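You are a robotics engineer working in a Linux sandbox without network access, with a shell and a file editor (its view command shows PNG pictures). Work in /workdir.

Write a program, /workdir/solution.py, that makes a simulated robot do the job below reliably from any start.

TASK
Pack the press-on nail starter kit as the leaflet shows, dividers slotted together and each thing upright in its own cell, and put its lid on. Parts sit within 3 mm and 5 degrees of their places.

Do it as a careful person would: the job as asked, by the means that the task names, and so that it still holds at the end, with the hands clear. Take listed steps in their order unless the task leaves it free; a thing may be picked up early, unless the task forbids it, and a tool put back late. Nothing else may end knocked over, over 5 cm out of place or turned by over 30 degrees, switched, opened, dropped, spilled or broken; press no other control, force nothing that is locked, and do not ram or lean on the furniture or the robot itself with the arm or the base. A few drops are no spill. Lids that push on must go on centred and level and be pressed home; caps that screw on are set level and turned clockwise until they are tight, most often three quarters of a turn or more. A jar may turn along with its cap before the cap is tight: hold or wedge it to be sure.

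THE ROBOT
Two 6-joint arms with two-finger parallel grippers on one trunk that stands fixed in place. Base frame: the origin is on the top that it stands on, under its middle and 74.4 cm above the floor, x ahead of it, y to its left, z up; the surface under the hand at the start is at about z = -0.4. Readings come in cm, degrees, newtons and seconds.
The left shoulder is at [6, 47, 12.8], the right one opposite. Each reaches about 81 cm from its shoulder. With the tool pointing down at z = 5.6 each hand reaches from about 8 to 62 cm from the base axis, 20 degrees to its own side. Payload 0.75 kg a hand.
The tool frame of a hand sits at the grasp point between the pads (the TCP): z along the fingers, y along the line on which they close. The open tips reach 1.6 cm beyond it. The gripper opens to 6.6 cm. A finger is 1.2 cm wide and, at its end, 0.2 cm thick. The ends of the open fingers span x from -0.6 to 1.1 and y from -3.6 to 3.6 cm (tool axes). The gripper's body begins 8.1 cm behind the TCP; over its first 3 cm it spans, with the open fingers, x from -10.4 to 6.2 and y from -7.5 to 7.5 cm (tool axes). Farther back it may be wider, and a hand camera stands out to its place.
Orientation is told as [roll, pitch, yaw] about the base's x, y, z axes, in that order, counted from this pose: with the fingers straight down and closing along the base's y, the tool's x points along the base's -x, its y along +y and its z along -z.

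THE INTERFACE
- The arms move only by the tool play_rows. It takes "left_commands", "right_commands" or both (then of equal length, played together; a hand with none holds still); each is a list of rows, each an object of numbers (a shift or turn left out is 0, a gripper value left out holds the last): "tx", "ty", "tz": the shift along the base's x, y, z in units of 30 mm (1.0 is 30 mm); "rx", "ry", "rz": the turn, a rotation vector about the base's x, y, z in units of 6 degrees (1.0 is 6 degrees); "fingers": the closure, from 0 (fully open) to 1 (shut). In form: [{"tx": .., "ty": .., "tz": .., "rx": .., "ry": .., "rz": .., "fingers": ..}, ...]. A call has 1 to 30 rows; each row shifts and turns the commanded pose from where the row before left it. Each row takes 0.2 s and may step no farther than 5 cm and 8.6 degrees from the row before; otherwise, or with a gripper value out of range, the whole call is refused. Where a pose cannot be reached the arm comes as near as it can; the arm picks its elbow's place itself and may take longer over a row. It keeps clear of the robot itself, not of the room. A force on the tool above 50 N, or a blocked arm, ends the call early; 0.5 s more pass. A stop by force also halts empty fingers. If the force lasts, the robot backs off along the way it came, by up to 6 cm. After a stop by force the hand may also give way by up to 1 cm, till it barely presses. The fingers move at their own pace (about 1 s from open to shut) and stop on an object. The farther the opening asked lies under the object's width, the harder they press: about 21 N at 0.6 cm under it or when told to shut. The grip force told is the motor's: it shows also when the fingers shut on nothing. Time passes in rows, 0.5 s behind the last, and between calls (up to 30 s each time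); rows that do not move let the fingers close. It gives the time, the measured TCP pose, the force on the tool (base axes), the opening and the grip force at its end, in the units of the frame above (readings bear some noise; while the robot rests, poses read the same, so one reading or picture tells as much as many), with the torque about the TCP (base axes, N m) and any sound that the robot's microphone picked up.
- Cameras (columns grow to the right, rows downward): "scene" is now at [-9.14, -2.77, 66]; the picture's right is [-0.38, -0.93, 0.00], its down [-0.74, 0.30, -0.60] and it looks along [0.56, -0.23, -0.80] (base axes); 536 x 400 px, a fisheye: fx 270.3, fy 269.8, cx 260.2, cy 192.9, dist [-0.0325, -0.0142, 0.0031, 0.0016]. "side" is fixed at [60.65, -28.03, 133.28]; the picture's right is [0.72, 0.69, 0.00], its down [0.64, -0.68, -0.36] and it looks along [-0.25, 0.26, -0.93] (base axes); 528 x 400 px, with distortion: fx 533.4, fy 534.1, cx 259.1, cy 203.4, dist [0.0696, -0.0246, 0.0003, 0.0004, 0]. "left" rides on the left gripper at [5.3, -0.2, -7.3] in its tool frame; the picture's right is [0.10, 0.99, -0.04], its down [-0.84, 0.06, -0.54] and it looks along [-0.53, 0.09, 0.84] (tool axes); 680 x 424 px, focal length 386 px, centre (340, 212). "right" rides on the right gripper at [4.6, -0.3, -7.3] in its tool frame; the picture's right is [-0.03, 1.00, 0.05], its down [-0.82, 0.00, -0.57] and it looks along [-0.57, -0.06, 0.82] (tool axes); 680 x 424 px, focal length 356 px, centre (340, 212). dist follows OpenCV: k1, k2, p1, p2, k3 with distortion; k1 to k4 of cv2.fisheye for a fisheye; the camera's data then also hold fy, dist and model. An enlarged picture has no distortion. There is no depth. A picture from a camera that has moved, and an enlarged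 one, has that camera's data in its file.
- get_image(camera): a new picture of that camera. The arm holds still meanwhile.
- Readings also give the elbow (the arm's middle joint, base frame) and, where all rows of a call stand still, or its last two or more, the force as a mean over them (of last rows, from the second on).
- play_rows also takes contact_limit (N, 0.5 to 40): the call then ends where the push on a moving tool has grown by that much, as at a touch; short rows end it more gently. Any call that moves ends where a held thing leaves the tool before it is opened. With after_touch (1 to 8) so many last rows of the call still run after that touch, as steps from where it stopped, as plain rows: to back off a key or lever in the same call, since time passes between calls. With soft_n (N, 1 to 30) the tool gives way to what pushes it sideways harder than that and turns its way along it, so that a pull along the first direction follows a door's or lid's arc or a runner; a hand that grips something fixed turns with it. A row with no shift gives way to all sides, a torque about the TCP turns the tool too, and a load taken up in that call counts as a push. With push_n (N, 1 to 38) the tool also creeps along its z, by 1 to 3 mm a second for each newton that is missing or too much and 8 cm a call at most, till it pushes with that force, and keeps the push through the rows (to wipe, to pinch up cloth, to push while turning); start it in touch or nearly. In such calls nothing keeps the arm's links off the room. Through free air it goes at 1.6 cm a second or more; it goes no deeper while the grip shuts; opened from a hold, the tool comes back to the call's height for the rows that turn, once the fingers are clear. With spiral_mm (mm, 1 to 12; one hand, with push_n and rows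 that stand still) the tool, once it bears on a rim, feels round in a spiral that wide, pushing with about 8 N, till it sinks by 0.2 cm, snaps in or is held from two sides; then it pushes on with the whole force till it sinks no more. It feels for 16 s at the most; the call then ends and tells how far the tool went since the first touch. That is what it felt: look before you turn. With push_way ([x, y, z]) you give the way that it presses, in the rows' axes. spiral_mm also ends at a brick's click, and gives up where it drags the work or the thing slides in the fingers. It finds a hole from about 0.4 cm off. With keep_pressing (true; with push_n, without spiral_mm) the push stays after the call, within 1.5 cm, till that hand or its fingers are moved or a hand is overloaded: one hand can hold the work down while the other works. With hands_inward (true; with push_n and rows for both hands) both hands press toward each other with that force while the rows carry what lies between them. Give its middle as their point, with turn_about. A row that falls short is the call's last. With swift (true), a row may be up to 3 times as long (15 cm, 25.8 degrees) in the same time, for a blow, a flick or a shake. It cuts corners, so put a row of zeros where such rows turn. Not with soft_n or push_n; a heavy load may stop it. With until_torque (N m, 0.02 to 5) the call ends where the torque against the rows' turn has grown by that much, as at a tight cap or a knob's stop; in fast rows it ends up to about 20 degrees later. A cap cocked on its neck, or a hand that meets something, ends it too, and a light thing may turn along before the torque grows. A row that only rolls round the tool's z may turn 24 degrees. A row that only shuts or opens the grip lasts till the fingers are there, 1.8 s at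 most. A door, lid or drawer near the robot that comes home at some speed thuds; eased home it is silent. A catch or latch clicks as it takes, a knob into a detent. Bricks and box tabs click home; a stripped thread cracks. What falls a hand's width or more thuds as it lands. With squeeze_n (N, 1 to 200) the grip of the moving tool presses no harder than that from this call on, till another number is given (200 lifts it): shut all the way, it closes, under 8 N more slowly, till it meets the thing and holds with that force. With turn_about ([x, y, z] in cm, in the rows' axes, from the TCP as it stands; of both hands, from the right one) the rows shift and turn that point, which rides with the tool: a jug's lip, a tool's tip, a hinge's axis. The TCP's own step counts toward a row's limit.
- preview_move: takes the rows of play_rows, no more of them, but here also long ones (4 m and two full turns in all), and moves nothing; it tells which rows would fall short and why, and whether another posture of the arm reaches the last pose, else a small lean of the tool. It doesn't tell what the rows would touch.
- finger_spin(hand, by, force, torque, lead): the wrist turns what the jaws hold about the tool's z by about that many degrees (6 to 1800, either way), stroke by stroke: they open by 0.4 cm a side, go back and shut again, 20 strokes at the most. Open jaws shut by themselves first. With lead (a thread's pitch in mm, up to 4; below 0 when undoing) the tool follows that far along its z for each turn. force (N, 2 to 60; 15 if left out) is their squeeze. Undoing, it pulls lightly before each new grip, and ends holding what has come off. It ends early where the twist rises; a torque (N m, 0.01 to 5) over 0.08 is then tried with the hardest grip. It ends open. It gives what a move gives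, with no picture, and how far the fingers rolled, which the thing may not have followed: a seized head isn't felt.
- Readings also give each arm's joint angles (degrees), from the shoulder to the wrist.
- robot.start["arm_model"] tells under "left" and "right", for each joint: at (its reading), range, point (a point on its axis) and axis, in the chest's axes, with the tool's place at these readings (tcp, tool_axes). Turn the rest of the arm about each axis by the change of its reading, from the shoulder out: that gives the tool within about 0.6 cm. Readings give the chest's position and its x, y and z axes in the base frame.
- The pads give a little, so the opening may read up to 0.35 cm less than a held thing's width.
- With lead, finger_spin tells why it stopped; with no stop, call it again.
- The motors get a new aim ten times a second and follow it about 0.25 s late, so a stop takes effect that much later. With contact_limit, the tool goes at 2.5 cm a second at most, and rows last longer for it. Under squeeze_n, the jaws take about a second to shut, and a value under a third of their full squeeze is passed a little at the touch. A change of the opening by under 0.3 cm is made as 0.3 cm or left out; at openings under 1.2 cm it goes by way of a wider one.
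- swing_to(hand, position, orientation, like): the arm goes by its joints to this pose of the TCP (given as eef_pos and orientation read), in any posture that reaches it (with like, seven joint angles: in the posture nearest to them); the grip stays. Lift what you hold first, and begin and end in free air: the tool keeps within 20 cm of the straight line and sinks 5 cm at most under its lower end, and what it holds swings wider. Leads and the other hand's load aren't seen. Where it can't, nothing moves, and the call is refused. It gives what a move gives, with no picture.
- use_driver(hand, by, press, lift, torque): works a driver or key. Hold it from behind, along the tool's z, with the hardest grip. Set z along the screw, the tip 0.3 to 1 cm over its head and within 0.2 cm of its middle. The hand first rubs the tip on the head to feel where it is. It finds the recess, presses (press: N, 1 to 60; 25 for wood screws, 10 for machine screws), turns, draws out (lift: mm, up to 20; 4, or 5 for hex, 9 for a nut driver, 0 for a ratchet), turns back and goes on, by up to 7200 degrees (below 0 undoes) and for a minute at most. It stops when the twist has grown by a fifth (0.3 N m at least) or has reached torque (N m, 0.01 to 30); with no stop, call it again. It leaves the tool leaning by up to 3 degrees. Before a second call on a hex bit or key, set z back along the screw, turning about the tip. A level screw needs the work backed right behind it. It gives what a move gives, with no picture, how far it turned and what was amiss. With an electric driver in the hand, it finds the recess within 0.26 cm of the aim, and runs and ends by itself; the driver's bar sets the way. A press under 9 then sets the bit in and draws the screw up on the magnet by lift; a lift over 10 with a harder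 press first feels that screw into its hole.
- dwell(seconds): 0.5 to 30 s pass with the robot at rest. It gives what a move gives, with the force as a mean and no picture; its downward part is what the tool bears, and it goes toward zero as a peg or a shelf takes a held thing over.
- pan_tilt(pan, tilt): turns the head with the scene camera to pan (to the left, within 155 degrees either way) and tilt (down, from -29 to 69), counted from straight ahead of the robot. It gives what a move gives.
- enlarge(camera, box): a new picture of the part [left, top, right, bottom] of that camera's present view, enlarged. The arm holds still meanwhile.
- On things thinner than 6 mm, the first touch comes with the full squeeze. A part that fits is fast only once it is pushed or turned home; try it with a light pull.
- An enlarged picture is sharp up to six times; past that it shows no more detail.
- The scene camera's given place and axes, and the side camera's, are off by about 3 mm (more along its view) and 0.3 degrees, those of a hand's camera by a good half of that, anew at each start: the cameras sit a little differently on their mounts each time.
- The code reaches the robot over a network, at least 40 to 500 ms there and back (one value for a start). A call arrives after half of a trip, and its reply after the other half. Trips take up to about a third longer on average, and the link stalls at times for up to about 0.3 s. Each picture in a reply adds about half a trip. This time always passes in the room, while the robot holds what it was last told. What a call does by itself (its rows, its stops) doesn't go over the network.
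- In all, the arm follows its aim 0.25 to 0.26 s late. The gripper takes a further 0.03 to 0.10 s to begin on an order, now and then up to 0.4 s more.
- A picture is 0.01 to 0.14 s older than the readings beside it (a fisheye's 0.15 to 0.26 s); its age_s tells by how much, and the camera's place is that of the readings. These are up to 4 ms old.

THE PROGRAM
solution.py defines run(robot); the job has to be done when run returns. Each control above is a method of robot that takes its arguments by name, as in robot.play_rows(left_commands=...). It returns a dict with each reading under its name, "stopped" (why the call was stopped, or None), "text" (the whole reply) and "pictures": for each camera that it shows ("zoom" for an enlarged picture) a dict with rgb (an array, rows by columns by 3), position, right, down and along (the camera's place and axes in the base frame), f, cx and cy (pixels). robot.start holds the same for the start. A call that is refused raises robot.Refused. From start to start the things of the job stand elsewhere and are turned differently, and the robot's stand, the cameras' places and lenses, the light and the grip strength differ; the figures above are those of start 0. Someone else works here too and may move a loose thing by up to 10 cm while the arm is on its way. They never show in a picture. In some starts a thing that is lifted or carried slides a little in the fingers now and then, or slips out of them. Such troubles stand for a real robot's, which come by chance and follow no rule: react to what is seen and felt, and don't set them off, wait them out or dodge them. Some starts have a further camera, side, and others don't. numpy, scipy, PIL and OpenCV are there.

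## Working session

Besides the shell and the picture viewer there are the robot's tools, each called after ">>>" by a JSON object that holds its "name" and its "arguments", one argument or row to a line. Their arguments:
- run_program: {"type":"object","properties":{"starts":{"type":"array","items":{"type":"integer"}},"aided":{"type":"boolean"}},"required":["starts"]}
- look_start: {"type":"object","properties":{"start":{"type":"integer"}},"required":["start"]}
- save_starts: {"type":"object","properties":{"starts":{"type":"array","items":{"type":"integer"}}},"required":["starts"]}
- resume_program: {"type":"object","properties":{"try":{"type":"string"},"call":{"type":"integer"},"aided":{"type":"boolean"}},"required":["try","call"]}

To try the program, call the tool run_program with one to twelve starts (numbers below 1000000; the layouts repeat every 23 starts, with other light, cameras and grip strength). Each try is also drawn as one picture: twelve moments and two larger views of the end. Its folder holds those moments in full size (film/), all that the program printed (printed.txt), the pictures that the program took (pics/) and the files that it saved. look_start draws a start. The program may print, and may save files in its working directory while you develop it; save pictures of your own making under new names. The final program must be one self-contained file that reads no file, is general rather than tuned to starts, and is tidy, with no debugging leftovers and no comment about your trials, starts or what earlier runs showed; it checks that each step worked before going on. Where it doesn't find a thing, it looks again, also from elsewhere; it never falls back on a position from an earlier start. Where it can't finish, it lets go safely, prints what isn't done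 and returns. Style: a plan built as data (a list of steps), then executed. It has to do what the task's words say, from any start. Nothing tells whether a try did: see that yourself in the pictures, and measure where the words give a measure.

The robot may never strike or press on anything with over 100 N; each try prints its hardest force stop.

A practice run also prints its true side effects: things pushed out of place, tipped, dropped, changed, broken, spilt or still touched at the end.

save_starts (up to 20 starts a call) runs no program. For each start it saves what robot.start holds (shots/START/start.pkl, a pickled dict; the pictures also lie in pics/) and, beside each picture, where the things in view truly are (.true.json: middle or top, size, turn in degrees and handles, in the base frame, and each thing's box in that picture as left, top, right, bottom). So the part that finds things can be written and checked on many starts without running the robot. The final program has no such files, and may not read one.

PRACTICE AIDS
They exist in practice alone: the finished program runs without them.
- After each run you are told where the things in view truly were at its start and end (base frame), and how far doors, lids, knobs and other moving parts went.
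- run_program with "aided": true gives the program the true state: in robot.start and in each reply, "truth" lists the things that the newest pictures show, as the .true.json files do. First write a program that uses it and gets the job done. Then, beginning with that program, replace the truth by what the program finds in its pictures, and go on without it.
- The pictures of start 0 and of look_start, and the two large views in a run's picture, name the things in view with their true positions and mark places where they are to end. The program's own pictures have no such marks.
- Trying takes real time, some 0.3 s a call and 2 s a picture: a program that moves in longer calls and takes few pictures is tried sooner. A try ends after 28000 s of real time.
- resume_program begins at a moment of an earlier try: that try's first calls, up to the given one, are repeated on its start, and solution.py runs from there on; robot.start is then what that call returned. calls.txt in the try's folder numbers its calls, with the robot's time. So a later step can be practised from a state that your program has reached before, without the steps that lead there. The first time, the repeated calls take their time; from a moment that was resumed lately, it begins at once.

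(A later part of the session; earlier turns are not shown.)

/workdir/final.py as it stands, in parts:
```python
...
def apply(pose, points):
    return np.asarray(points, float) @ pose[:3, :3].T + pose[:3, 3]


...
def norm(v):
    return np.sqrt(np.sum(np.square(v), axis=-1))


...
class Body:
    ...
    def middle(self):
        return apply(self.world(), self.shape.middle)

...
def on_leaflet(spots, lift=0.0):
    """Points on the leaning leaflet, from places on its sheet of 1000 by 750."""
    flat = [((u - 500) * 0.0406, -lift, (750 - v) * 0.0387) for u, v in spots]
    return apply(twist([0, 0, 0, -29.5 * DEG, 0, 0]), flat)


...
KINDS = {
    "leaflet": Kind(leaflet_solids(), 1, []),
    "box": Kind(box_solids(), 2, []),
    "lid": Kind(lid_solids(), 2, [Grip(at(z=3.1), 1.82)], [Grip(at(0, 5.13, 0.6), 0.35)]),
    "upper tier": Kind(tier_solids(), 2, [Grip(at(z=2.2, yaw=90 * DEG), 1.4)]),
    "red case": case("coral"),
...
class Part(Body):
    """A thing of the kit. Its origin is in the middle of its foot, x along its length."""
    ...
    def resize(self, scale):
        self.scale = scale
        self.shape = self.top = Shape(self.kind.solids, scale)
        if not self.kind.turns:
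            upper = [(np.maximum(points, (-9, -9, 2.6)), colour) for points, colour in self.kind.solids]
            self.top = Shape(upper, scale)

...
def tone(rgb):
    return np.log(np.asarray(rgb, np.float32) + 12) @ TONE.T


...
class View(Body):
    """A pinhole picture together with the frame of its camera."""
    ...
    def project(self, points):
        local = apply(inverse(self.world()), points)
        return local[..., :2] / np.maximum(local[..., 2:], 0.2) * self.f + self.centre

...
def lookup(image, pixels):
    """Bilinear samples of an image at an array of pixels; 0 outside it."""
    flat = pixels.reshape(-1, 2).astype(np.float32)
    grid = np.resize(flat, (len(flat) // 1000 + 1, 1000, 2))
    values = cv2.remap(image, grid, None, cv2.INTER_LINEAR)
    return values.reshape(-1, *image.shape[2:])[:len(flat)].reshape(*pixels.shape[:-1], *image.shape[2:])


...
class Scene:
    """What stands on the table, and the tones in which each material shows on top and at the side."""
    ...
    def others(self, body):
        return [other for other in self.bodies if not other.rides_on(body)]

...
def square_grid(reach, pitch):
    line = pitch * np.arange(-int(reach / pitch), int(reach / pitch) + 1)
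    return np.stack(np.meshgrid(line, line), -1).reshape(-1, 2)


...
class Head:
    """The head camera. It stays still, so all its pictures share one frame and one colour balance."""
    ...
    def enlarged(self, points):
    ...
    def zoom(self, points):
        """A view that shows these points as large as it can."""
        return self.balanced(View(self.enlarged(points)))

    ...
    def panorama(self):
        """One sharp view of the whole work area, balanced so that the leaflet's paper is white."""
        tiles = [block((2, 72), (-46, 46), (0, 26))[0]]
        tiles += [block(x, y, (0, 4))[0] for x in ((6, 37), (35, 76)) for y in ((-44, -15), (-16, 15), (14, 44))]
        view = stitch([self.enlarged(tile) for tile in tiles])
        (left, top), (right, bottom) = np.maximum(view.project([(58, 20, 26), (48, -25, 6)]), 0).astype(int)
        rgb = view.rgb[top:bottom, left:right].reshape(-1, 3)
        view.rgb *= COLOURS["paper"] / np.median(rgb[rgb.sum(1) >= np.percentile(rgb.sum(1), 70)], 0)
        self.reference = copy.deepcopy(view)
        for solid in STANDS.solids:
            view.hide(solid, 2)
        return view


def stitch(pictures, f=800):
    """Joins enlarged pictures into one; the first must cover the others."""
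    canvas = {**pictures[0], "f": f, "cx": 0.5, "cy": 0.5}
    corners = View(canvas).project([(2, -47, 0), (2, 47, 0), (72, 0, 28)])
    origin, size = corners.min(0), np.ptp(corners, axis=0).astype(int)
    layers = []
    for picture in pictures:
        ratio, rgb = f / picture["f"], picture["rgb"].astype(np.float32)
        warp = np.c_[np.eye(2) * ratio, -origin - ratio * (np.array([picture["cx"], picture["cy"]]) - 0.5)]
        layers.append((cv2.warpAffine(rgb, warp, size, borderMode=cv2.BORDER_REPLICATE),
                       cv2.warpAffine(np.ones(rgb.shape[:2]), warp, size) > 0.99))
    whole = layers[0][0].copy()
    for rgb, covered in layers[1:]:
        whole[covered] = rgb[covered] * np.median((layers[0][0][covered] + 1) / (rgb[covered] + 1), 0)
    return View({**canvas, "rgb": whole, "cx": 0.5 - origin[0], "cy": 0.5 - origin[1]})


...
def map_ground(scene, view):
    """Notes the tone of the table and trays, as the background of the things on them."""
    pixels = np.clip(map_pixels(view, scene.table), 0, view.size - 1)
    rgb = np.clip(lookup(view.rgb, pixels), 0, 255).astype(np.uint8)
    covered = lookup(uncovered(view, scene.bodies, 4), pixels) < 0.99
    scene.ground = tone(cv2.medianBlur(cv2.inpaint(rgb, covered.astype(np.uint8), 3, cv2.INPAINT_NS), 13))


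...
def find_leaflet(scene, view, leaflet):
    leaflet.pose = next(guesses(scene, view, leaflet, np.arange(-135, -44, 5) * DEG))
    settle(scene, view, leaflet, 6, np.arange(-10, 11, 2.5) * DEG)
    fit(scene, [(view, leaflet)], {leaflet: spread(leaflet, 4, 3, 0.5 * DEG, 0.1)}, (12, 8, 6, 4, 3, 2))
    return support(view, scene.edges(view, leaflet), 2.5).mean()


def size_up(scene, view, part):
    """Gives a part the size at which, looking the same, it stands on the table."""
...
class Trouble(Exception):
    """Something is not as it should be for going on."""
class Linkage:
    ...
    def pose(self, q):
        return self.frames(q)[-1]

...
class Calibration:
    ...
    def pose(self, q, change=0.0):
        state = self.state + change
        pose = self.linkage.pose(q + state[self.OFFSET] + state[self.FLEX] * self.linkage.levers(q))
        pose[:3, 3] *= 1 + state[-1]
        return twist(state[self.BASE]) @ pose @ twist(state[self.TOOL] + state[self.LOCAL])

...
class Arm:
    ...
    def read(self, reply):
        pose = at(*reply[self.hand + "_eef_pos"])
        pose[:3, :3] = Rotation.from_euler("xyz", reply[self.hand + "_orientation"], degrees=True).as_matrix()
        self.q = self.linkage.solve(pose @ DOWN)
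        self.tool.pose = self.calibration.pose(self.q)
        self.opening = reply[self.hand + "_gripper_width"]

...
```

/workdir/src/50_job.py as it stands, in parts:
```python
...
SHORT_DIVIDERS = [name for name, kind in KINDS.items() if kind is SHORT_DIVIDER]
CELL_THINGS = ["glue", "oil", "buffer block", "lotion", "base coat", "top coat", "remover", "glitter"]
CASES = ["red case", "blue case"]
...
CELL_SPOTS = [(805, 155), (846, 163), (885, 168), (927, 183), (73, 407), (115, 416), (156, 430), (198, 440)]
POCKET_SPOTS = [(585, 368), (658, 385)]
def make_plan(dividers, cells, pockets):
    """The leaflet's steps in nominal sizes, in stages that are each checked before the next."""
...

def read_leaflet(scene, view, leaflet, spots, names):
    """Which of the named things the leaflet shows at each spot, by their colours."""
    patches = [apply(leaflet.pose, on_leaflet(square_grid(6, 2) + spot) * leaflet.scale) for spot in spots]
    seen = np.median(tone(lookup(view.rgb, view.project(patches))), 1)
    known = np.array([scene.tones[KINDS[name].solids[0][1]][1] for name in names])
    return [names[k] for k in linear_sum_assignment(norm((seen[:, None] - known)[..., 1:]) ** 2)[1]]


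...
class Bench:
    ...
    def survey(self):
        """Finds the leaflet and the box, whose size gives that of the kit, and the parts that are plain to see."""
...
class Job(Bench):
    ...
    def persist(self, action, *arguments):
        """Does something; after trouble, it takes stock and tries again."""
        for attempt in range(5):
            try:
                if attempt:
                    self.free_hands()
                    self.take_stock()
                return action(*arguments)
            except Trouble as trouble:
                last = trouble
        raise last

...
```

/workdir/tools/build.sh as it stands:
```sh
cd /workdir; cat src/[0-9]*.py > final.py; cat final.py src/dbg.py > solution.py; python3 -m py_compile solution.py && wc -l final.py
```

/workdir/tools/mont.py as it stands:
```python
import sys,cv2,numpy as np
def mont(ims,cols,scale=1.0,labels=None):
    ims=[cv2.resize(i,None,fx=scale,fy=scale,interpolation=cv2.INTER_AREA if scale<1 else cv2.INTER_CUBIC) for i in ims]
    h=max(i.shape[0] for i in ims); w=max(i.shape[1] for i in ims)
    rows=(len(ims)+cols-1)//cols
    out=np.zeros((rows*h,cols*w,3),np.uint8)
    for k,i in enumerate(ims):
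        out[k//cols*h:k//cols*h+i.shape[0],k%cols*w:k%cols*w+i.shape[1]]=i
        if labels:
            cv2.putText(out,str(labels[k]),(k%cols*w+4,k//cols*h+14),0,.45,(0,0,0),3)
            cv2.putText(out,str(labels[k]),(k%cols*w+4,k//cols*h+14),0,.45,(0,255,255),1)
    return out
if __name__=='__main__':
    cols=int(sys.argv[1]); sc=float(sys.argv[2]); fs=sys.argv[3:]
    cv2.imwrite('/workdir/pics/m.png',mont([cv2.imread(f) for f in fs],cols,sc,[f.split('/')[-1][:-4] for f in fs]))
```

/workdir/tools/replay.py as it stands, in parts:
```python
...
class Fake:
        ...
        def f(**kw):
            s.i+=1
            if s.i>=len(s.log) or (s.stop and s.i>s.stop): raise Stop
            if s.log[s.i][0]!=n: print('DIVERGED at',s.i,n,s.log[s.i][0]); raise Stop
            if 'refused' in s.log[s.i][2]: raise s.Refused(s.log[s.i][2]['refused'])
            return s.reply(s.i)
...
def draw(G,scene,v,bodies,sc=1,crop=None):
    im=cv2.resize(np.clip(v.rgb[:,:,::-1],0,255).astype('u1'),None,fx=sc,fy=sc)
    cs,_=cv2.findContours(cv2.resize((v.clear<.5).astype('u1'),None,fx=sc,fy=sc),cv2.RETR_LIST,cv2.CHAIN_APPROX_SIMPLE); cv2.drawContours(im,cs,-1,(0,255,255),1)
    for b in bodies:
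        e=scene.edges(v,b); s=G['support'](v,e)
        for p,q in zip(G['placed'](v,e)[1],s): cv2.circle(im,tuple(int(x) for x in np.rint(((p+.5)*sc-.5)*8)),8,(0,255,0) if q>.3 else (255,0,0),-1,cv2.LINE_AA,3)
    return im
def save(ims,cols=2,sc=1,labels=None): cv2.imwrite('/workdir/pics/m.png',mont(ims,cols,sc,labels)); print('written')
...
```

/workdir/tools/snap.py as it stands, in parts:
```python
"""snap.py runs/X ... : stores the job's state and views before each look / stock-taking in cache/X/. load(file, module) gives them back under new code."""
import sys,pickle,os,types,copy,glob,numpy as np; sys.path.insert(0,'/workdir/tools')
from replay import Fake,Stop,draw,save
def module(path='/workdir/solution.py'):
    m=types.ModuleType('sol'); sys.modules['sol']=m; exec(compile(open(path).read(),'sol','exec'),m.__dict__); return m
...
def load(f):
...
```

View /workdir/pics/m.png

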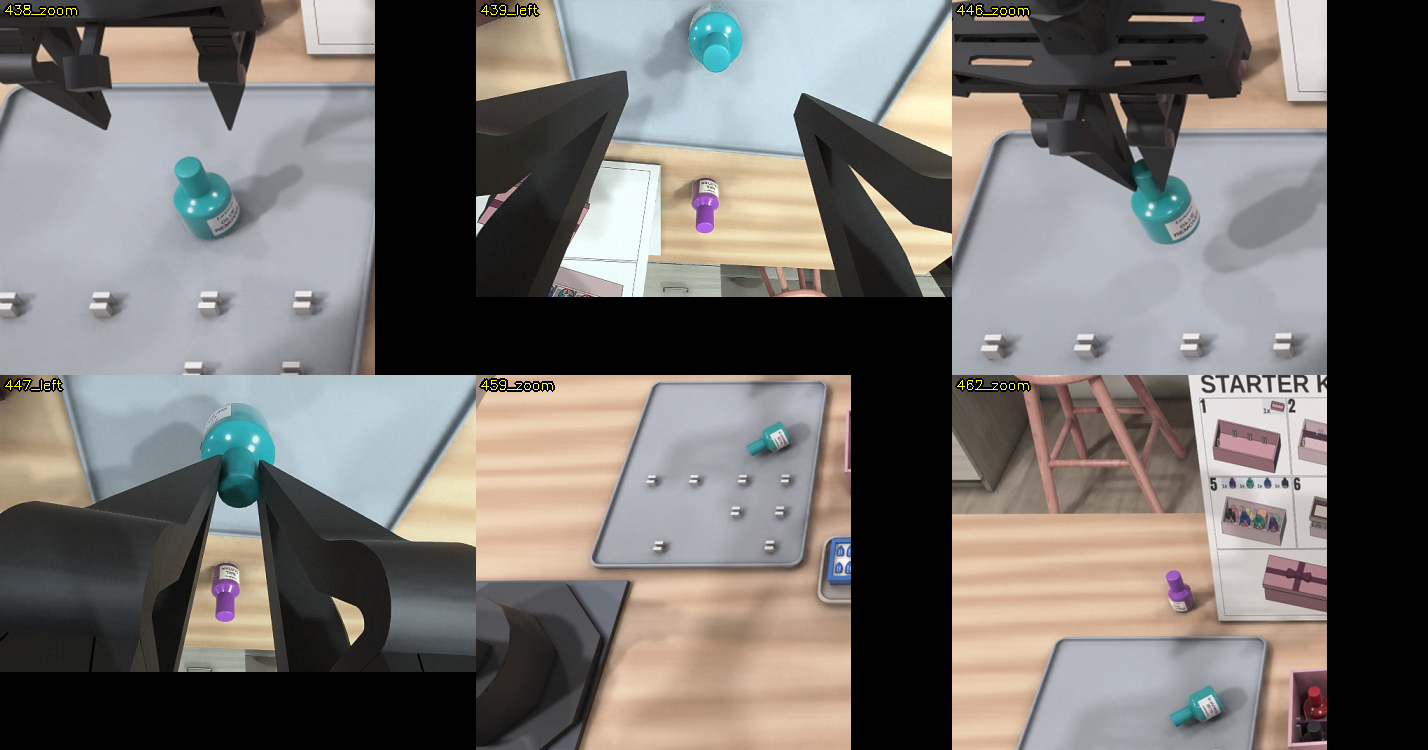

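```bash
cd /workdir && python3 - <<'EOF'
p='src/35_survey.py'; s=open(p).read()
for old,new in (('view = stitch([self.enlarged(tile) for tile in tiles])','view = stitch(self.lens, [self.enlarged(tile) for tile in tiles])'),
 ('''def stitch(pictures, f=800):
    """Joins enlarged pictures into one; the first must cover the others."""
    canvas = {**pictures[0], "f": f, "cx": 0.5, "cy": 0.5}''','''def stitch(camera, pictures, f=800):
    """Joins a camera's enlarged pictures on a canvas that is the same each time; the first must cover the others."""
    canvas = {**camera, "f": f, "cx": 0.5, "cy": 0.5}''')):
    assert old in s; s=s.replace(old,new)
open(p,'w').write(s)
p='src/50_job.py'; s=open(p).read()
for old,new in (('''        """Does something; after trouble, it takes stock and tries again."""''','''        """Does something; after trouble, or a fit that breaks down, it takes stock and tries again."""'''),
('''            except Trouble as trouble:
                last = trouble
        raise last''','''            except (Trouble, ValueError, IndexError) as trouble:
                last = trouble
        raise Trouble(last)''')):
    assert old in s; s=s.replace(old,new)
open(p,'w').write(s)
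EOF
sh tools/build.sh; awk 'length>120' final.py | wc -l; cat tools/chk.py; python3 tools/chk.py <<'EOF'
170 29.3 -2.7 -108 33.5 2.9 32.0 -1.2 30.8 -5.3 29.4 -9.6 29.3 4.2 28.0 0.1 26.7 -4.2 25.2 -8.2
172 39.3 -3.0 -76 39.9 3.6 40.8 -0.5 41.7 -4.6 42.8 -8.7 35.9 2.7 36.8 -1.5 37.6 -5.6 38.7 -9.8
173 34.8 2.6 -62 33.7 9.4 35.7 5.5 37.6 1.6 39.7 -2.2 29.9 7.3 31.9 3.5 33.9 -0.3 35.9 -4.2
174 39.0 1.3 -93 41.7 8.0 41.4 3.4 41.1 -1.1 41.0 -5.7 37.0 8.4 36.9 3.7 36.7 -0.9 36.4 -5.5
175 31.6 -1.5 -108 35.8 4.2 34.4 -0.1 32.9 -4.2 31.6 -8.6 31.7 5.6 30.3 1.2 28.9 -3.0 27.4 -7.0
176 34.3 -5.7 -104 38.2 0.4 37.2 -4.1 36.0 -8.5 34.9 -12.8 33.9 1.5 32.8 -3.0 31.6 -7.3 30.3 -11.7
177 38.3 -13.5 -81 39.4 -6.7 40.3 -11.0 40.9 -15.3 41.6 -19.8 35.2 -7.3 35.8 -11.7 36.6 -16.0 37.2 -20.4
178 29.9 0.8 -82 31.2 7.7 31.9 3.2 32.4 -1.1 33.1 -5.5 26.8 7.0 27.5 2.7 28.2 -1.7 28.6 -6.1
179 34.4 -5.3 -91 37.0 1.5 36.8 -3.1 36.7 -7.6 36.6 -12.1 32.4 1.7 32.3 -3.0 32.1 -7.5 32.0 -12.2
EOF
ls runs/035_start173/pics | grep png | sort -n | sed -n 4,14p | tr '\n' ' '; ls runs/035_start173/film
```

```text
2139 final.py
0
"""stdin lines: start boxx boxy yaw, then x y pairs of cell things (in order, any may be missing); the scale is fitted"""
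import sys,numpy as np
G=np.array([((k%4-1.5)*4.6,2.3-4.6*(k//4)) for k in range(8)])
for l in sys.stdin:
    v=np.array(l.split(),float); a=np.radians(v[3]); P=(v[4:].reshape(-1,2)-v[1:3])@np.array([[np.cos(a),-np.sin(a)],[np.sin(a),np.cos(a)]])
    k=np.linalg.norm(P[:,None]-G*.95,axis=2).argmin(1); s=np.sum(P*G[k])/np.sum(G[k]**2)
    print(int(v[0]),''.join(map(str,k)),'scale %.3f'%s,np.round(10*np.linalg.norm(P-s*G[k],axis=1),1))
170 01234567 scale 0.948 [1.2 1.1 1.8 0.5 0.5 1.1 1.8 0.5]
172 01234567 scale 0.918 [1.  0.7 1.7 1.  1.9 0.7 1.7 1.6]
173 01234567 scale 0.940 [0.7 0.3 1.6 1.  0.6 0.3 0.3 0.7]
174 01234567 scale 0.999 [0.8 0.7 0.7 0.7 1.2 0.7 1.2 0.7]
175 01234567 scale 0.964 [0.7 0.2 1.6 1.  1.8 1.6 1.2 1.5]
176 01234567 scale 0.989 [0.5 1.5 0.6 0.8 1.6 1.7 0.8 1.6]
177 01234567 scale 0.959 [0.9 1.7 0.8 1.4 1.1 0.4 1.4 0.5]
178 01234567 scale 0.961 [0.4 1.5 0.2 1.  0.6 1.  1.8 0.4]
179 01234567 scale 0.995 [1.9 0.9 0.6 1.1 1.9 1.5 0.6 0.8]
000_side.png 002_scene.png 006_zoom.png 007_zoom.png 008_zoom.png 009_zoom.png 010_zoom.png 011_zoom.png 012_zoom.png 013_right.png 016_zoom.png 00_0s.png
01_43s.png
02_86s.png
03_123s.png
04_181s.png
05_244s.png
06_339s.png
07_423s.png
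08_526s.png
09_653s.png
10_904s.png
11_1031s.png
```

```bash
cd /workdir && python3 - <<'EOF'
import cv2,sys,glob,os
sys.path.insert(0,'tools'); from mont import mont
d='runs/035_start173/'
z=sorted(glob.glob(d+'pics/*_zoom.png'),key=lambda f:int(os.path.basename(f).split('_')[0]))
a=cv2.imread(z[5]); b=cv2.imread(d+'film/10_904s.png'); c=cv2.imread(d+'film/11_1031s.png')
n=[int(os.path.basename(f).split('_')[0]) for f in z]
# the close view that follows each panorama
idx=[i+7 for i in range(len(n)-7) if n[i+6]-n[i]<=8 and (i==0 or n[i]-n[i-1]>1)]
print([n[i] for i in idx])
ims=[a]+[cv2.imread(z[i]) for i in idx[-4:]]
cv2.imwrite('pics/m.png',mont([cv2.resize(i,(520,520)) for i in ims]+[cv2.resize(c,(520,int(520*c.shape[0]/c.shape[1])))],3,1))
EOF
```

```text
[16, 53, 78, 162, 334, 689, 723, 724, 797, 798, 831, 832]
```

View /workdir/pics/m.png

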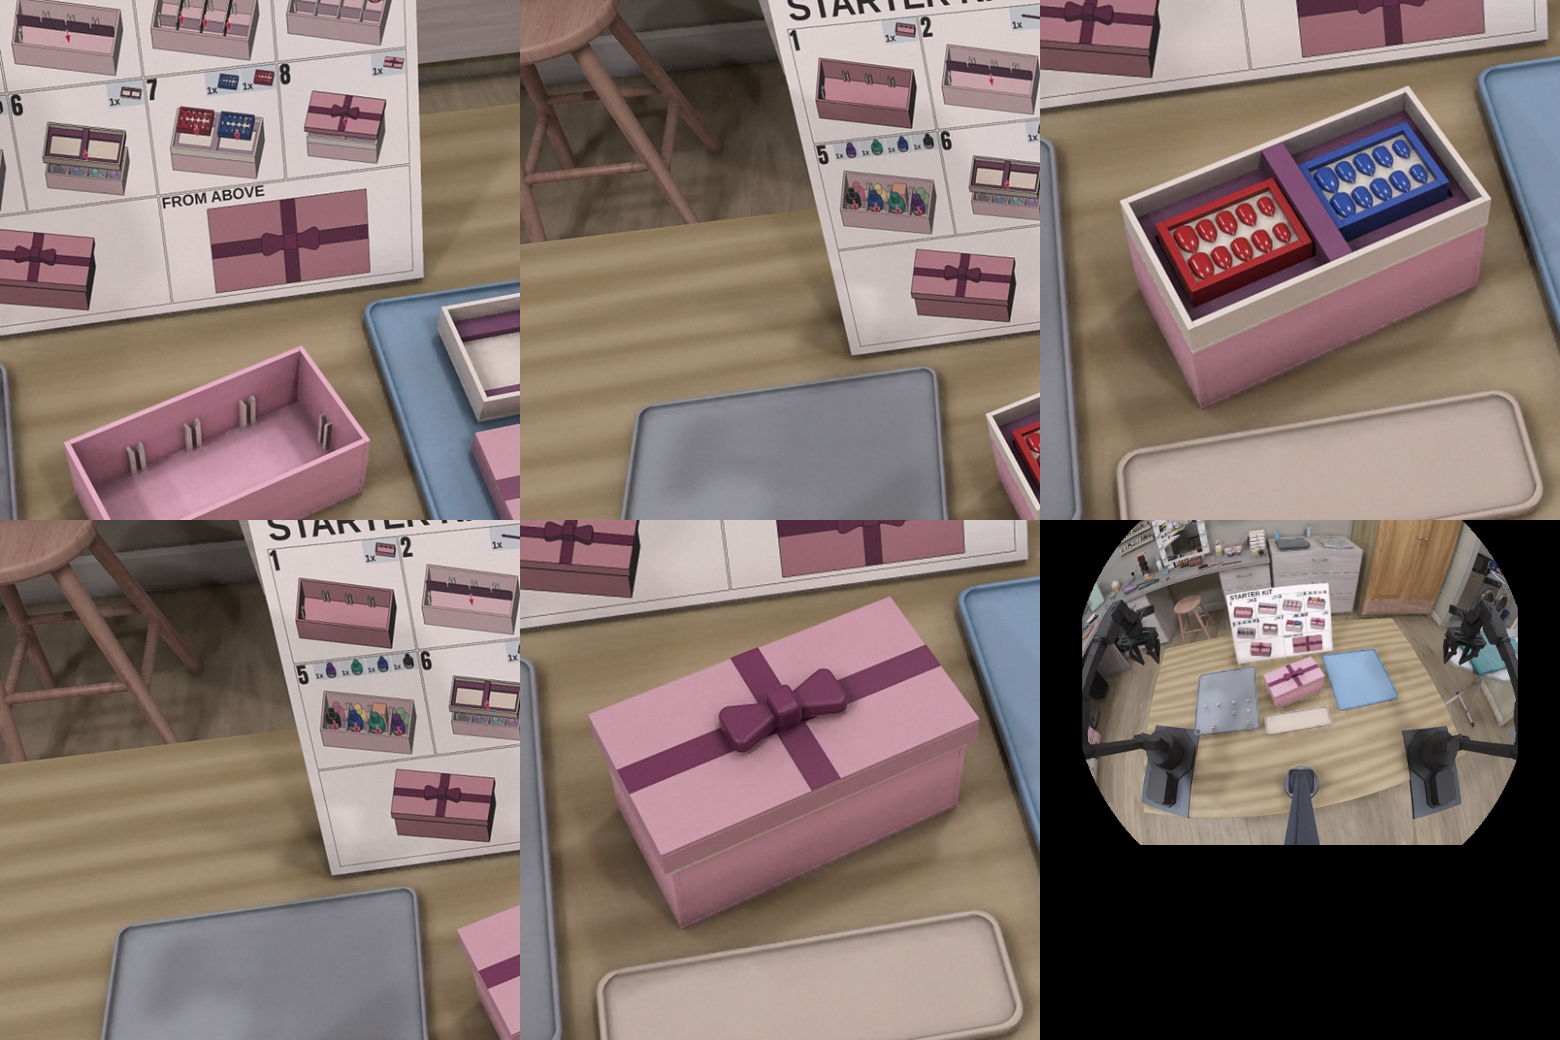

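```bash
cd /workdir && python3 - <<'EOF'
import cv2,sys,glob,os
sys.path.insert(0,'tools'); from mont import mont
d='runs/035_start173/pics/'
ims=[cv2.imread(d+n) for n in ('006_zoom.png','011_zoom.png','012_zoom.png','009_zoom.png','689_zoom.png','033_left.png')]
cv2.imwrite('pics/m.png',mont([cv2.resize(i,(536,int(536*i.shape[0]/i.shape[1]))) for i in ims],3,1))
EOF
ls runs/035_start173/pics | head -30 | tr '\n' ' '; ls shots | tr '\n' ' '
```

```text
000_left.json 000_left.png 000_right.json 000_right.png 000_scene.json 000_scene.png 000_side.json 000_side.png 002_scene.json 002_scene.png 006_zoom.json 006_zoom.png 007_zoom.json 007_zoom.png 008_zoom.json 008_zoom.png 009_zoom.json 009_zoom.png 010_zoom.json 010_zoom.png 011_zoom.json 011_zoom.png 012_zoom.json 012_zoom.png 013_right.json 013_right.png 016_zoom.json 016_zoom.png 017_right.json 017_right.png 0 1 10 11 12 13 14 15 16 17 18 19 2 20 21 22 23 24 25 26 27 28 29 3 30 31 32 33 34 35 36 37 39 4 5 6 7 8 9 
```

View /workdir/pics/m.png

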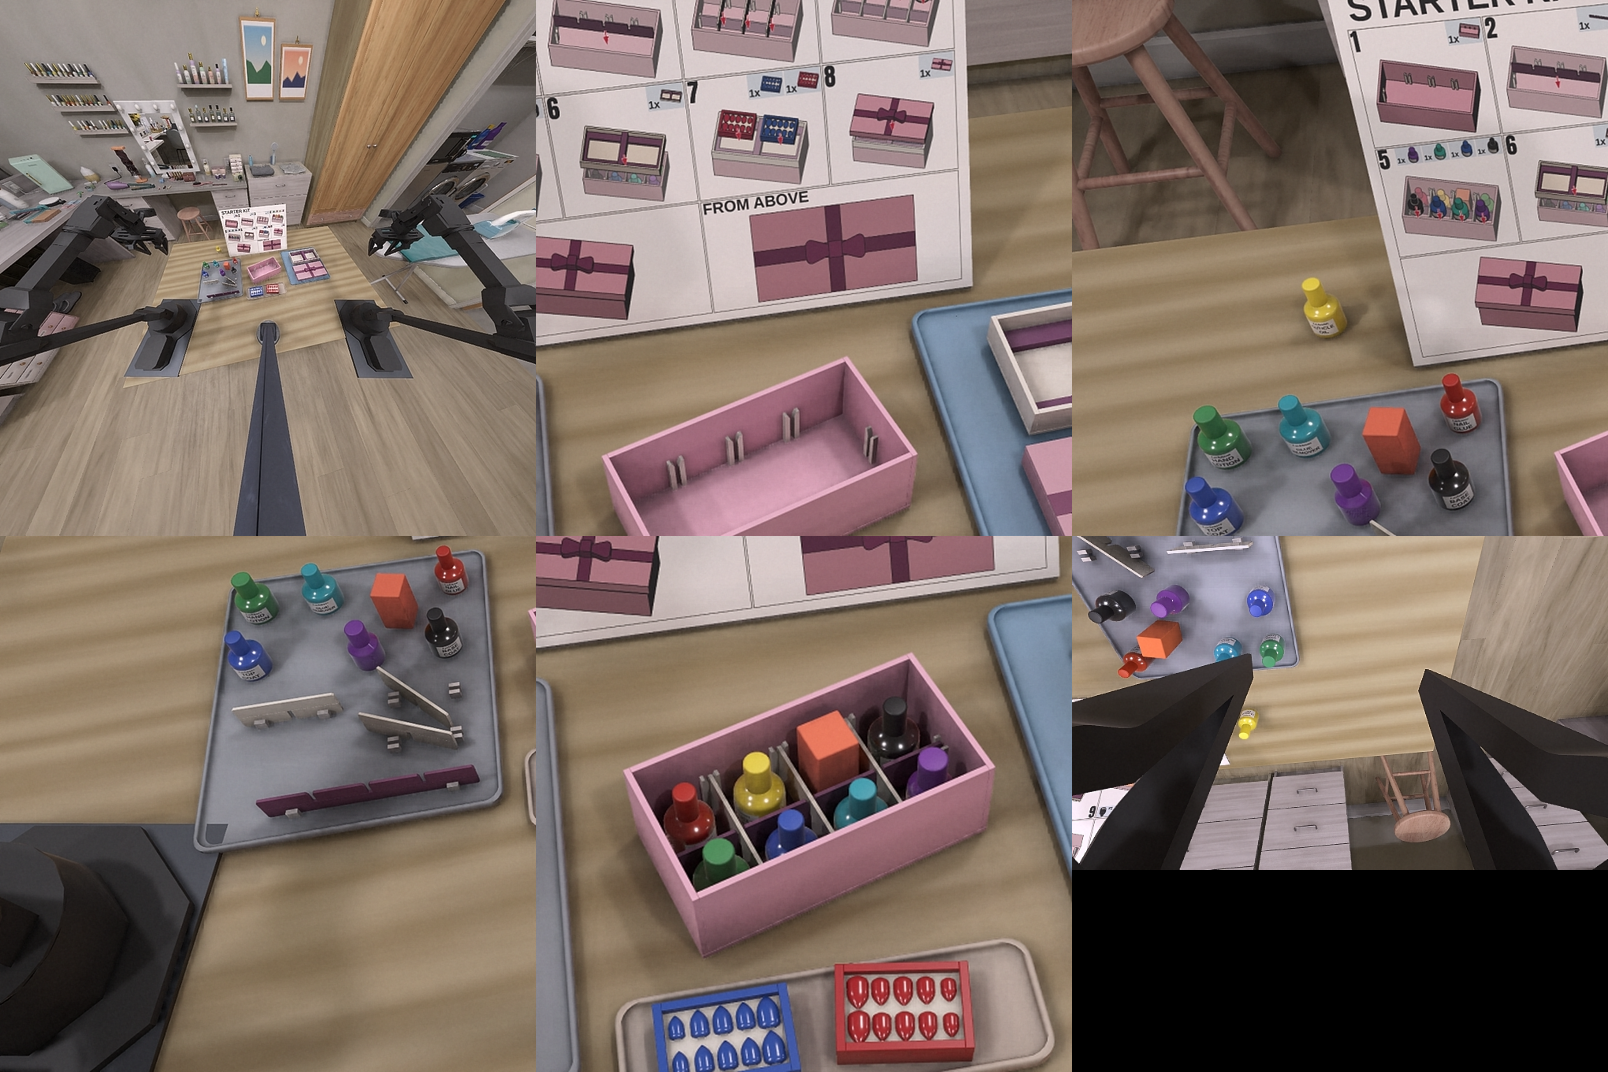

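```bash
cd /workdir && cat runs/035_start173/pics/011_zoom.json; echo; cat > tools/leaf.py <<'EOF'
import sys,json,types; sys.path.insert(0,'/workdir/tools')
from snap import *
import cv2
from mont import mont
m=module()
def pic(f):
    p=json.load(open(f[:-3]+'json')); p={k:np.array(v) if isinstance(v,list) else v for k,v in p.items()}; p['rgb']=cv2.imread(f)[:,:,::-1].copy(); return p
def setup(d):
    F=sorted(glob.glob(d+'/pics/*_zoom.png'),key=lambda f:int(os.path.basename(f).split('_')[0]))[:7]
    L=sorted(glob.glob(d+'/pics/*_scene.png'))[1]
    R=types.SimpleNamespace(pan_tilt=lambda **k:0,get_image=lambda **k:{'pictures':{'scene':pic(L)}},enlarge=lambda **k:{'pictures':{'zoom':pic(F.pop(0))}})
    head=m.Head(R,0,55); view=head.panorama(); scene=m.Scene(); m.map_ground(scene,view); leaf=m.Part('leaflet',1.0)
    s=m.find_leaflet(scene,view,leaf); m.size_up(scene,view,leaf)
    return head,view,scene,leaf,s
if __name__=='__main__':
  ims=[]
  for d in sys.argv[1:]:
    head,view,scene,leaf,s=setup(d)
    px=view.project(m.apply(leaf.pose,m.on_leaflet(m.CELL_SPOTS+m.POCKET_SPOTS)*leaf.scale))
    r=m.read_leaflet(scene,view,leaf,m.CELL_SPOTS,m.CELL_THINGS)
    print(d,'%.2f'%s,'%.3f'%leaf.scale,leaf.pose[:3,3].round(1),'top px %.0f'%px[:,1].min(),[m.CELL_THINGS.index(n) for n in r])
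    im=draw(m.__dict__,scene,view,[leaf],2)
    for p in px: cv2.circle(im,tuple(int(x) for x in (p+.5)*2),7,(0,255,255),1)
    x,y=(px.mean(0)*2).astype(int); ims.append(im[max(y-250,0):max(y-250,0)+500,x-400:x+400])
  save(ims,2,1)
EOF
python3 tools/leaf.py runs/035_start173 runs/035_start170 runs/035_start174 runs/035_start177
```

```text
{"position": [-8.79, 0.01, 65.76], "right": [0.0005, -1.0, 0.0], "down": [-0.8191, -0.0004, -0.5737], "along": [0.5737, 0.0003, -0.8191], "f": 1156.1, "cx": 261.3, "cy": 461.4, "age_s": 0.229}
runs/035_start173 0.82 1.005 [50.70  6.40 -0.50] top px 126 [0, 1, 2, 3, 4, 5, 6, 7]
runs/035_start170 0.83 1.002 [43.50 -3.70 -0.50] top px 205 [0, 1, 2, 3, 4, 5, 6, 7]
runs/035_start174 0.70 1.024 [53.60 -2.40 -0.50] top px 129 [0, 1, 2, 3, 4, 5, 6, 7]
runs/035_start177 0.79 0.968 [ 53.70 -14.40  -0.50] top px 135 [0, 1, 2, 3, 4, 5, 6, 7]
written
```

View /workdir/pics/m.png

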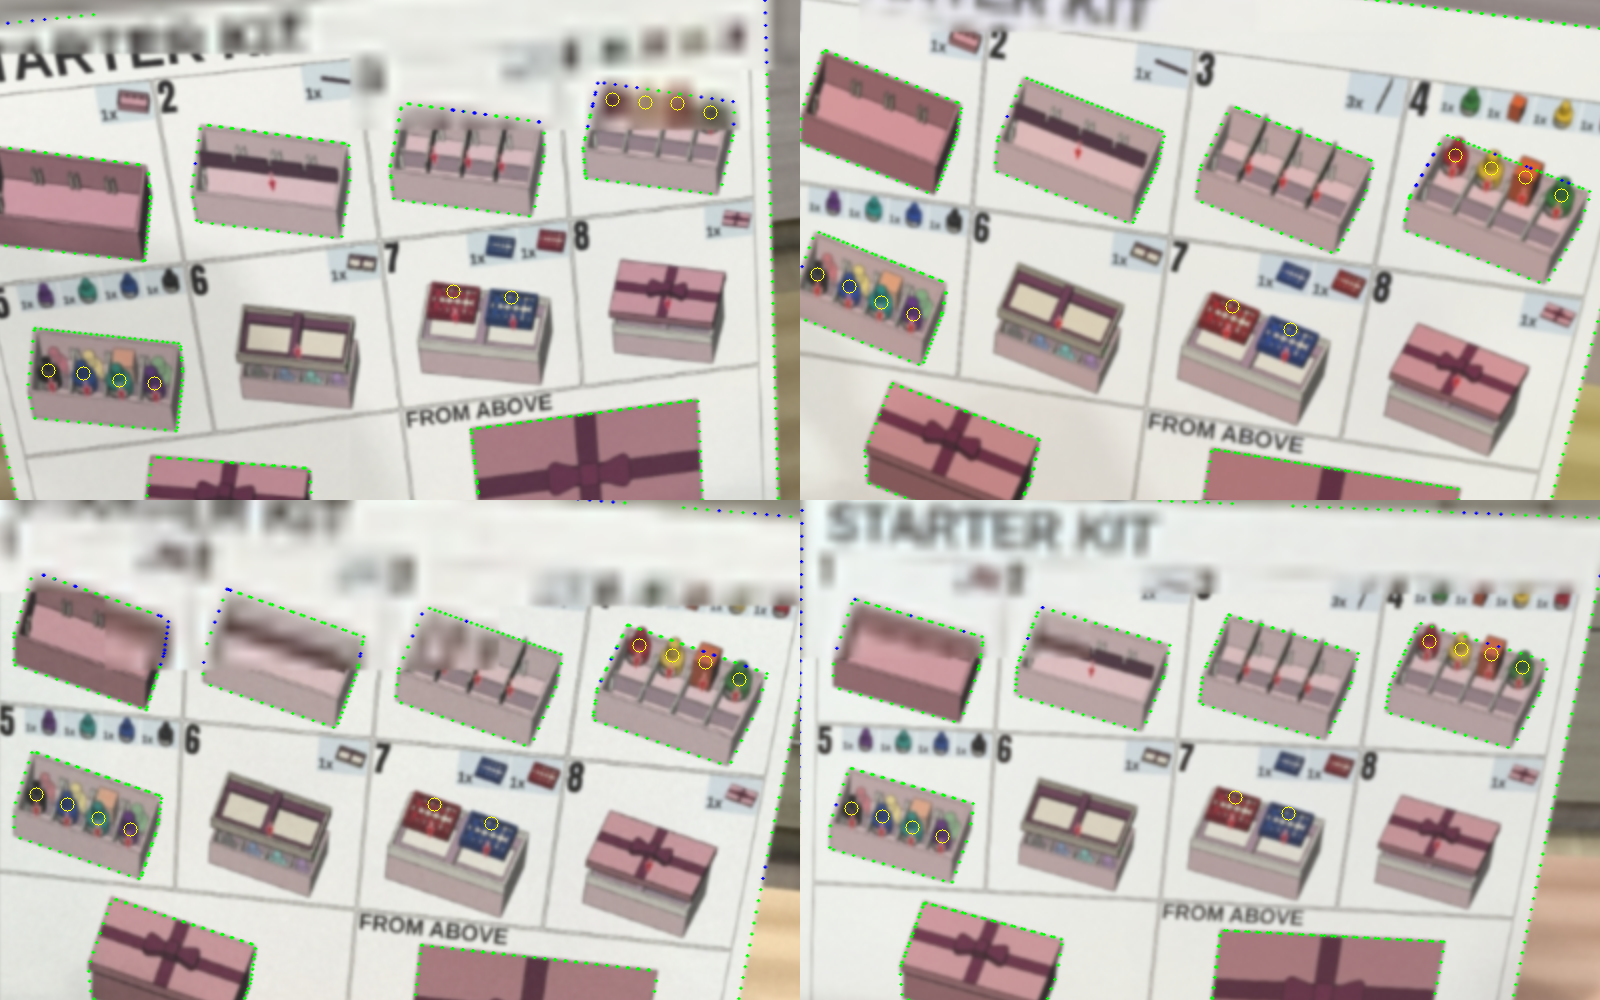

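```bash
cd /workdir && cat > tools/leaf2.py <<'EOF'
import sys; sys.path.insert(0,'/workdir/tools')
from leaf import *
def margins(scene,view,leaf,spots,names):
    patches=[m.apply(leaf.pose,m.on_leaflet(m.square_grid(6,2)+s)*leaf.scale) for s in spots]
    S=np.median(m.tone(m.lookup(view.rgb,view.project(patches))),1)[:,1:]
    K=np.array([scene.tones[m.KINDS[n].solids[0][1]][1] for n in names])[:,1:]
    r=min(((S[i]-S[j])@(K[i]-K[j])/np.sum((K[i]-K[j])**2),i,j) for i in range(len(S)) for j in range(i))
    return '%.2f(%d%d)'%r
def sharp(d,leaf):
    F=sorted(glob.glob(d+'/pics/*_zoom.png'),key=lambda f:int(os.path.basename(f).split('_')[0]))[1:7]
    P=m.apply(leaf.pose,m.on_leaflet(m.CELL_SPOTS)*leaf.scale); ok=np.zeros(8,bool)
    for f in F:
        v=m.View(pic(f)); px=v.project(P); ok|=((px>2)&(px<v.size-3)).all(1)
    return '' if ok.all() else 'BLUR%d'%(~ok).sum()
if __name__=='__main__':
  for d in sys.argv[1:]:
    head,view,scene,leaf,s=setup(d)
    print(d.split('start')[1],margins(scene,view,leaf,m.CELL_SPOTS,m.CELL_THINGS),margins(scene,view,leaf,m.POCKET_SPOTS,m.CASES)[:4],sharp(d,leaf),end='; ',flush=True)
EOF
cat > /tmp/t173.py <<'EOF'
import sys; sys.path.insert(0,'/workdir/tools')
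from leaf2 import *
d='runs/035_start173'
Z=sorted(glob.glob(d+'/pics/*_zoom.png'),key=lambda f:int(os.path.basename(f).split('_')[0]))
F=Z[:7]+[f for f in Z if 70<=int(os.path.basename(f)[:3])<78][-7:]
R=types.SimpleNamespace(pan_tilt=lambda **k:0,get_image=lambda **k:{'pictures':{'scene':pic(d+'/pics/002_scene.png')}},enlarge=lambda **k:{'pictures':{'zoom':pic(F.pop(0))}})
job=m.Job.__new__(m.Job); job.robot=R; job.scene=m.Scene(); job.arms=[]; job.parts={n:m.Part(n,1.0 if n=='leaflet' else .96) for n in m.KINDS}
job.survey(); leaf=job.parts['leaflet']
for k in range(2):
    v=job.head.reference; print(m.read_leaflet(job.scene,v,leaf,m.CELL_SPOTS,m.CELL_THINGS),margins(job.scene,v,leaf,m.CELL_SPOTS,m.CELL_THINGS))
    if not k: job.head.panorama()
print({p.name:p.middle().round(1).tolist() for p in job.scene.bodies})
EOF
export OMP_NUM_THREADS=1; python3 /tmp/t173.py & timeout 500 python3 tools/leaf2.py runs/035_* runs/032_* runs/030_* runs/029_* runs/028_*; wait
```

```text
170 0.81(74) 0.52 ; 171 0.54(20) 0.36 ; 172 0.79(74) 0.63 ; 173 0.06(43) 0.43 BLUR4; 174 0.58(20) 0.42 ; 175 0.62(64) 0.42 ; 176 0.63(74) 0.49 ; 177 0.60(20) 0.40 ; 178 0.64(20) 0.46 ; 179 0.82(54) 0.54 ; 160 0.61(20) 0.43 ; 161 0.66(64) 0.44 ; 162 0.67(64) 0.45 ; 163 0.84(54) 0.59 ; 164 0.67(64) 0.47 ; 165 0.14(10) 0.44 BLUR3; 166 0.77(70) 0.51 ; 167 0.66(20) 0.45 ; 168 0.63(70) 0.42 ; 169 0.66(64) 0.44 ; 150 0.23(31) 0.42 BLUR4; 151 0.84(64) 0.54 ; 152 0.79(74) 0.57 ; 153 0.74(20) 0.52 ; 154 0.85(74) 0.62 ; 155 0.31(20) 0.51 BLUR3; 156 0.73(20) 0.50 ; 157 0.84(70) 0.55 ; 158 0.69(70) 0.48 ; 159 0.68(74) 0.48 ; ['glue', 'oil', 'buffer block', 'lotion', 'base coat', 'top coat', 'remover', 'glitter'] 0.04(43)
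['glue', 'oil', 'buffer block', 'base coat', 'lotion', 'top coat', 'remover', 'glitter'] -0.03(43)
{'leaflet': [57.9, 7.7, 12.1], 'box': [33.8, 2.4, 2.6], 'lid': [34.5, -25.7, 1.9], 'upper tier': [45.7, -23.8, 1.5], 'red case': [22.1, -2.6, 0.9], 'blue case': [20.4, 6.5, 0.9], 'long divider': [18.7, 24.3, 1.6], 'buffer block': [36.9, 25.5, 2.6], 'glue': [40.8, 21.1, 2.6], 'oil': [51.5, 34.5, 2.1], 'lotion': [37.5, 38.9, 2.6], 'base coat': [33.7, 20.8, 2.6], 'top coat': [31.2, 37.8, 2.6], 'remover': [38.6, 33.0, 2.6], 'glitter': [32.2, 27.5, 2.6]}
140 0.66(20) 0.49 ; 141 0.60(74) 0.44 ; 142 0.11(10) 0.60 BLUR3; 143 0.69(70) 0.47 ; 144 0.82(74) 0.59 ; 145 0.57(74) 0.41 ; 146 0.77(74) 0.52 ; 147 0.77(75) 0.59 ; 148 0.64(70) 0.44 ; 149 0.76(74) 0.53 ; 130 0.77(20) 0.51 ; 131 0.76(20) 0.53 ; 132 0.19(10) 0.52 BLUR3; 133 0.58(10) 0.44 ; 134 0.78(74) 0.55 ; 135 0.83(70) 0.61 ; 136 0.63(70) 0.45 ; 137 0.74(64) 0.50 ; 138 0.58(20) 0.39 ; 139 0.55(20) 0.45 ; 
```

```bash
cd /workdir && python3 - <<'EOF'
p='src/50_job.py'; s=open(p).read()
for old,new in (('''def read_leaflet(scene, view, leaflet, spots, names):
    """Which of the named things the leaflet shows at each spot, by their colours."""
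    patches = [apply(leaflet.pose, on_leaflet(square_grid(6, 2) + spot) * leaflet.scale) for spot in spots]
''','''def read_leaflet(scene, head, leaflet, spots, names):
    """Which of the named things the leaflet shows at each spot, by their colours in an enlarged view."""
    patches = [apply(leaflet.pose, on_leaflet(square_grid(6, 2) + spot) * leaflet.scale) for spot in spots]
    view = head.zoom(np.vstack(patches))
'''),
('''        job.survey()
        for arm in reversed(job.arms):
            job.persist(job.calibrate, arm)
        job.persist(job.take_stock)
        view, leaflet, box = job.head.reference, job.parts["leaflet"], job.parts["box"]
        plan = make_plan(sorted(SHORT_DIVIDERS, key=lambda name: norm(job.parts[name].middle() - box.middle())),
                         read_leaflet(job.scene, view, leaflet, CELL_SPOTS, CELL_THINGS),
                         read_leaflet(job.scene, view, leaflet, POCKET_SPOTS, CASES))
''','''        job.survey()
        leaflet, box = job.parts["leaflet"], job.parts["box"]
        cells = read_leaflet(job.scene, job.head, leaflet, CELL_SPOTS, CELL_THINGS)
        pockets = read_leaflet(job.scene, job.head, leaflet, POCKET_SPOTS, CASES)
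        for arm in reversed(job.arms):
            job.persist(job.calibrate, arm)
        job.persist(job.take_stock)
        dividers = sorted(SHORT_DIVIDERS, key=lambda name: norm(job.parts[name].middle() - box.middle()))
        plan = make_plan(dividers, cells, pockets)
''')):
    assert old in s; s=s.replace(old,new)
open(p,'w').write(s)
EOF
sh tools/build.sh; awk 'length>120' final.py | wc -l
cd runs; python3 ../tools/mont.py 4 0.58 035_start172/pics/{027_zoom,028_right,142_zoom,143_left,622_zoom,623_right}.png 035_start173/pics/{037_zoom,038_left}.png 035_start178/pics/{616_zoom,617_right,625_zoom,626_right}.png 035_start178/pics/{636_zoom,639_zoom,642_zoom}.png 035_start172/pics/634_zoom.png; sed -n 566,582p 035_start178/calls.txt | tr '\n' ';'
```

```text
2141 final.py
0
566 806.4 s play_rows;567 808.1 s play_rows;568 813.3 s play_rows;569 813.5 s enlarge;570 813.8 s get_image;571 815.3 s play_rows;572 816.9 s play_rows;573 818.4 s play_rows;574 819.3 s play_rows;575 821.3 s play_rows;576 822.8 s play_rows;577 825.3 s play_rows;578 825.5 s enlarge;579 825.8 s get_image;580 831.8 s play_rows;581 833.0 s dwell;582 834.2 s dwell;
```

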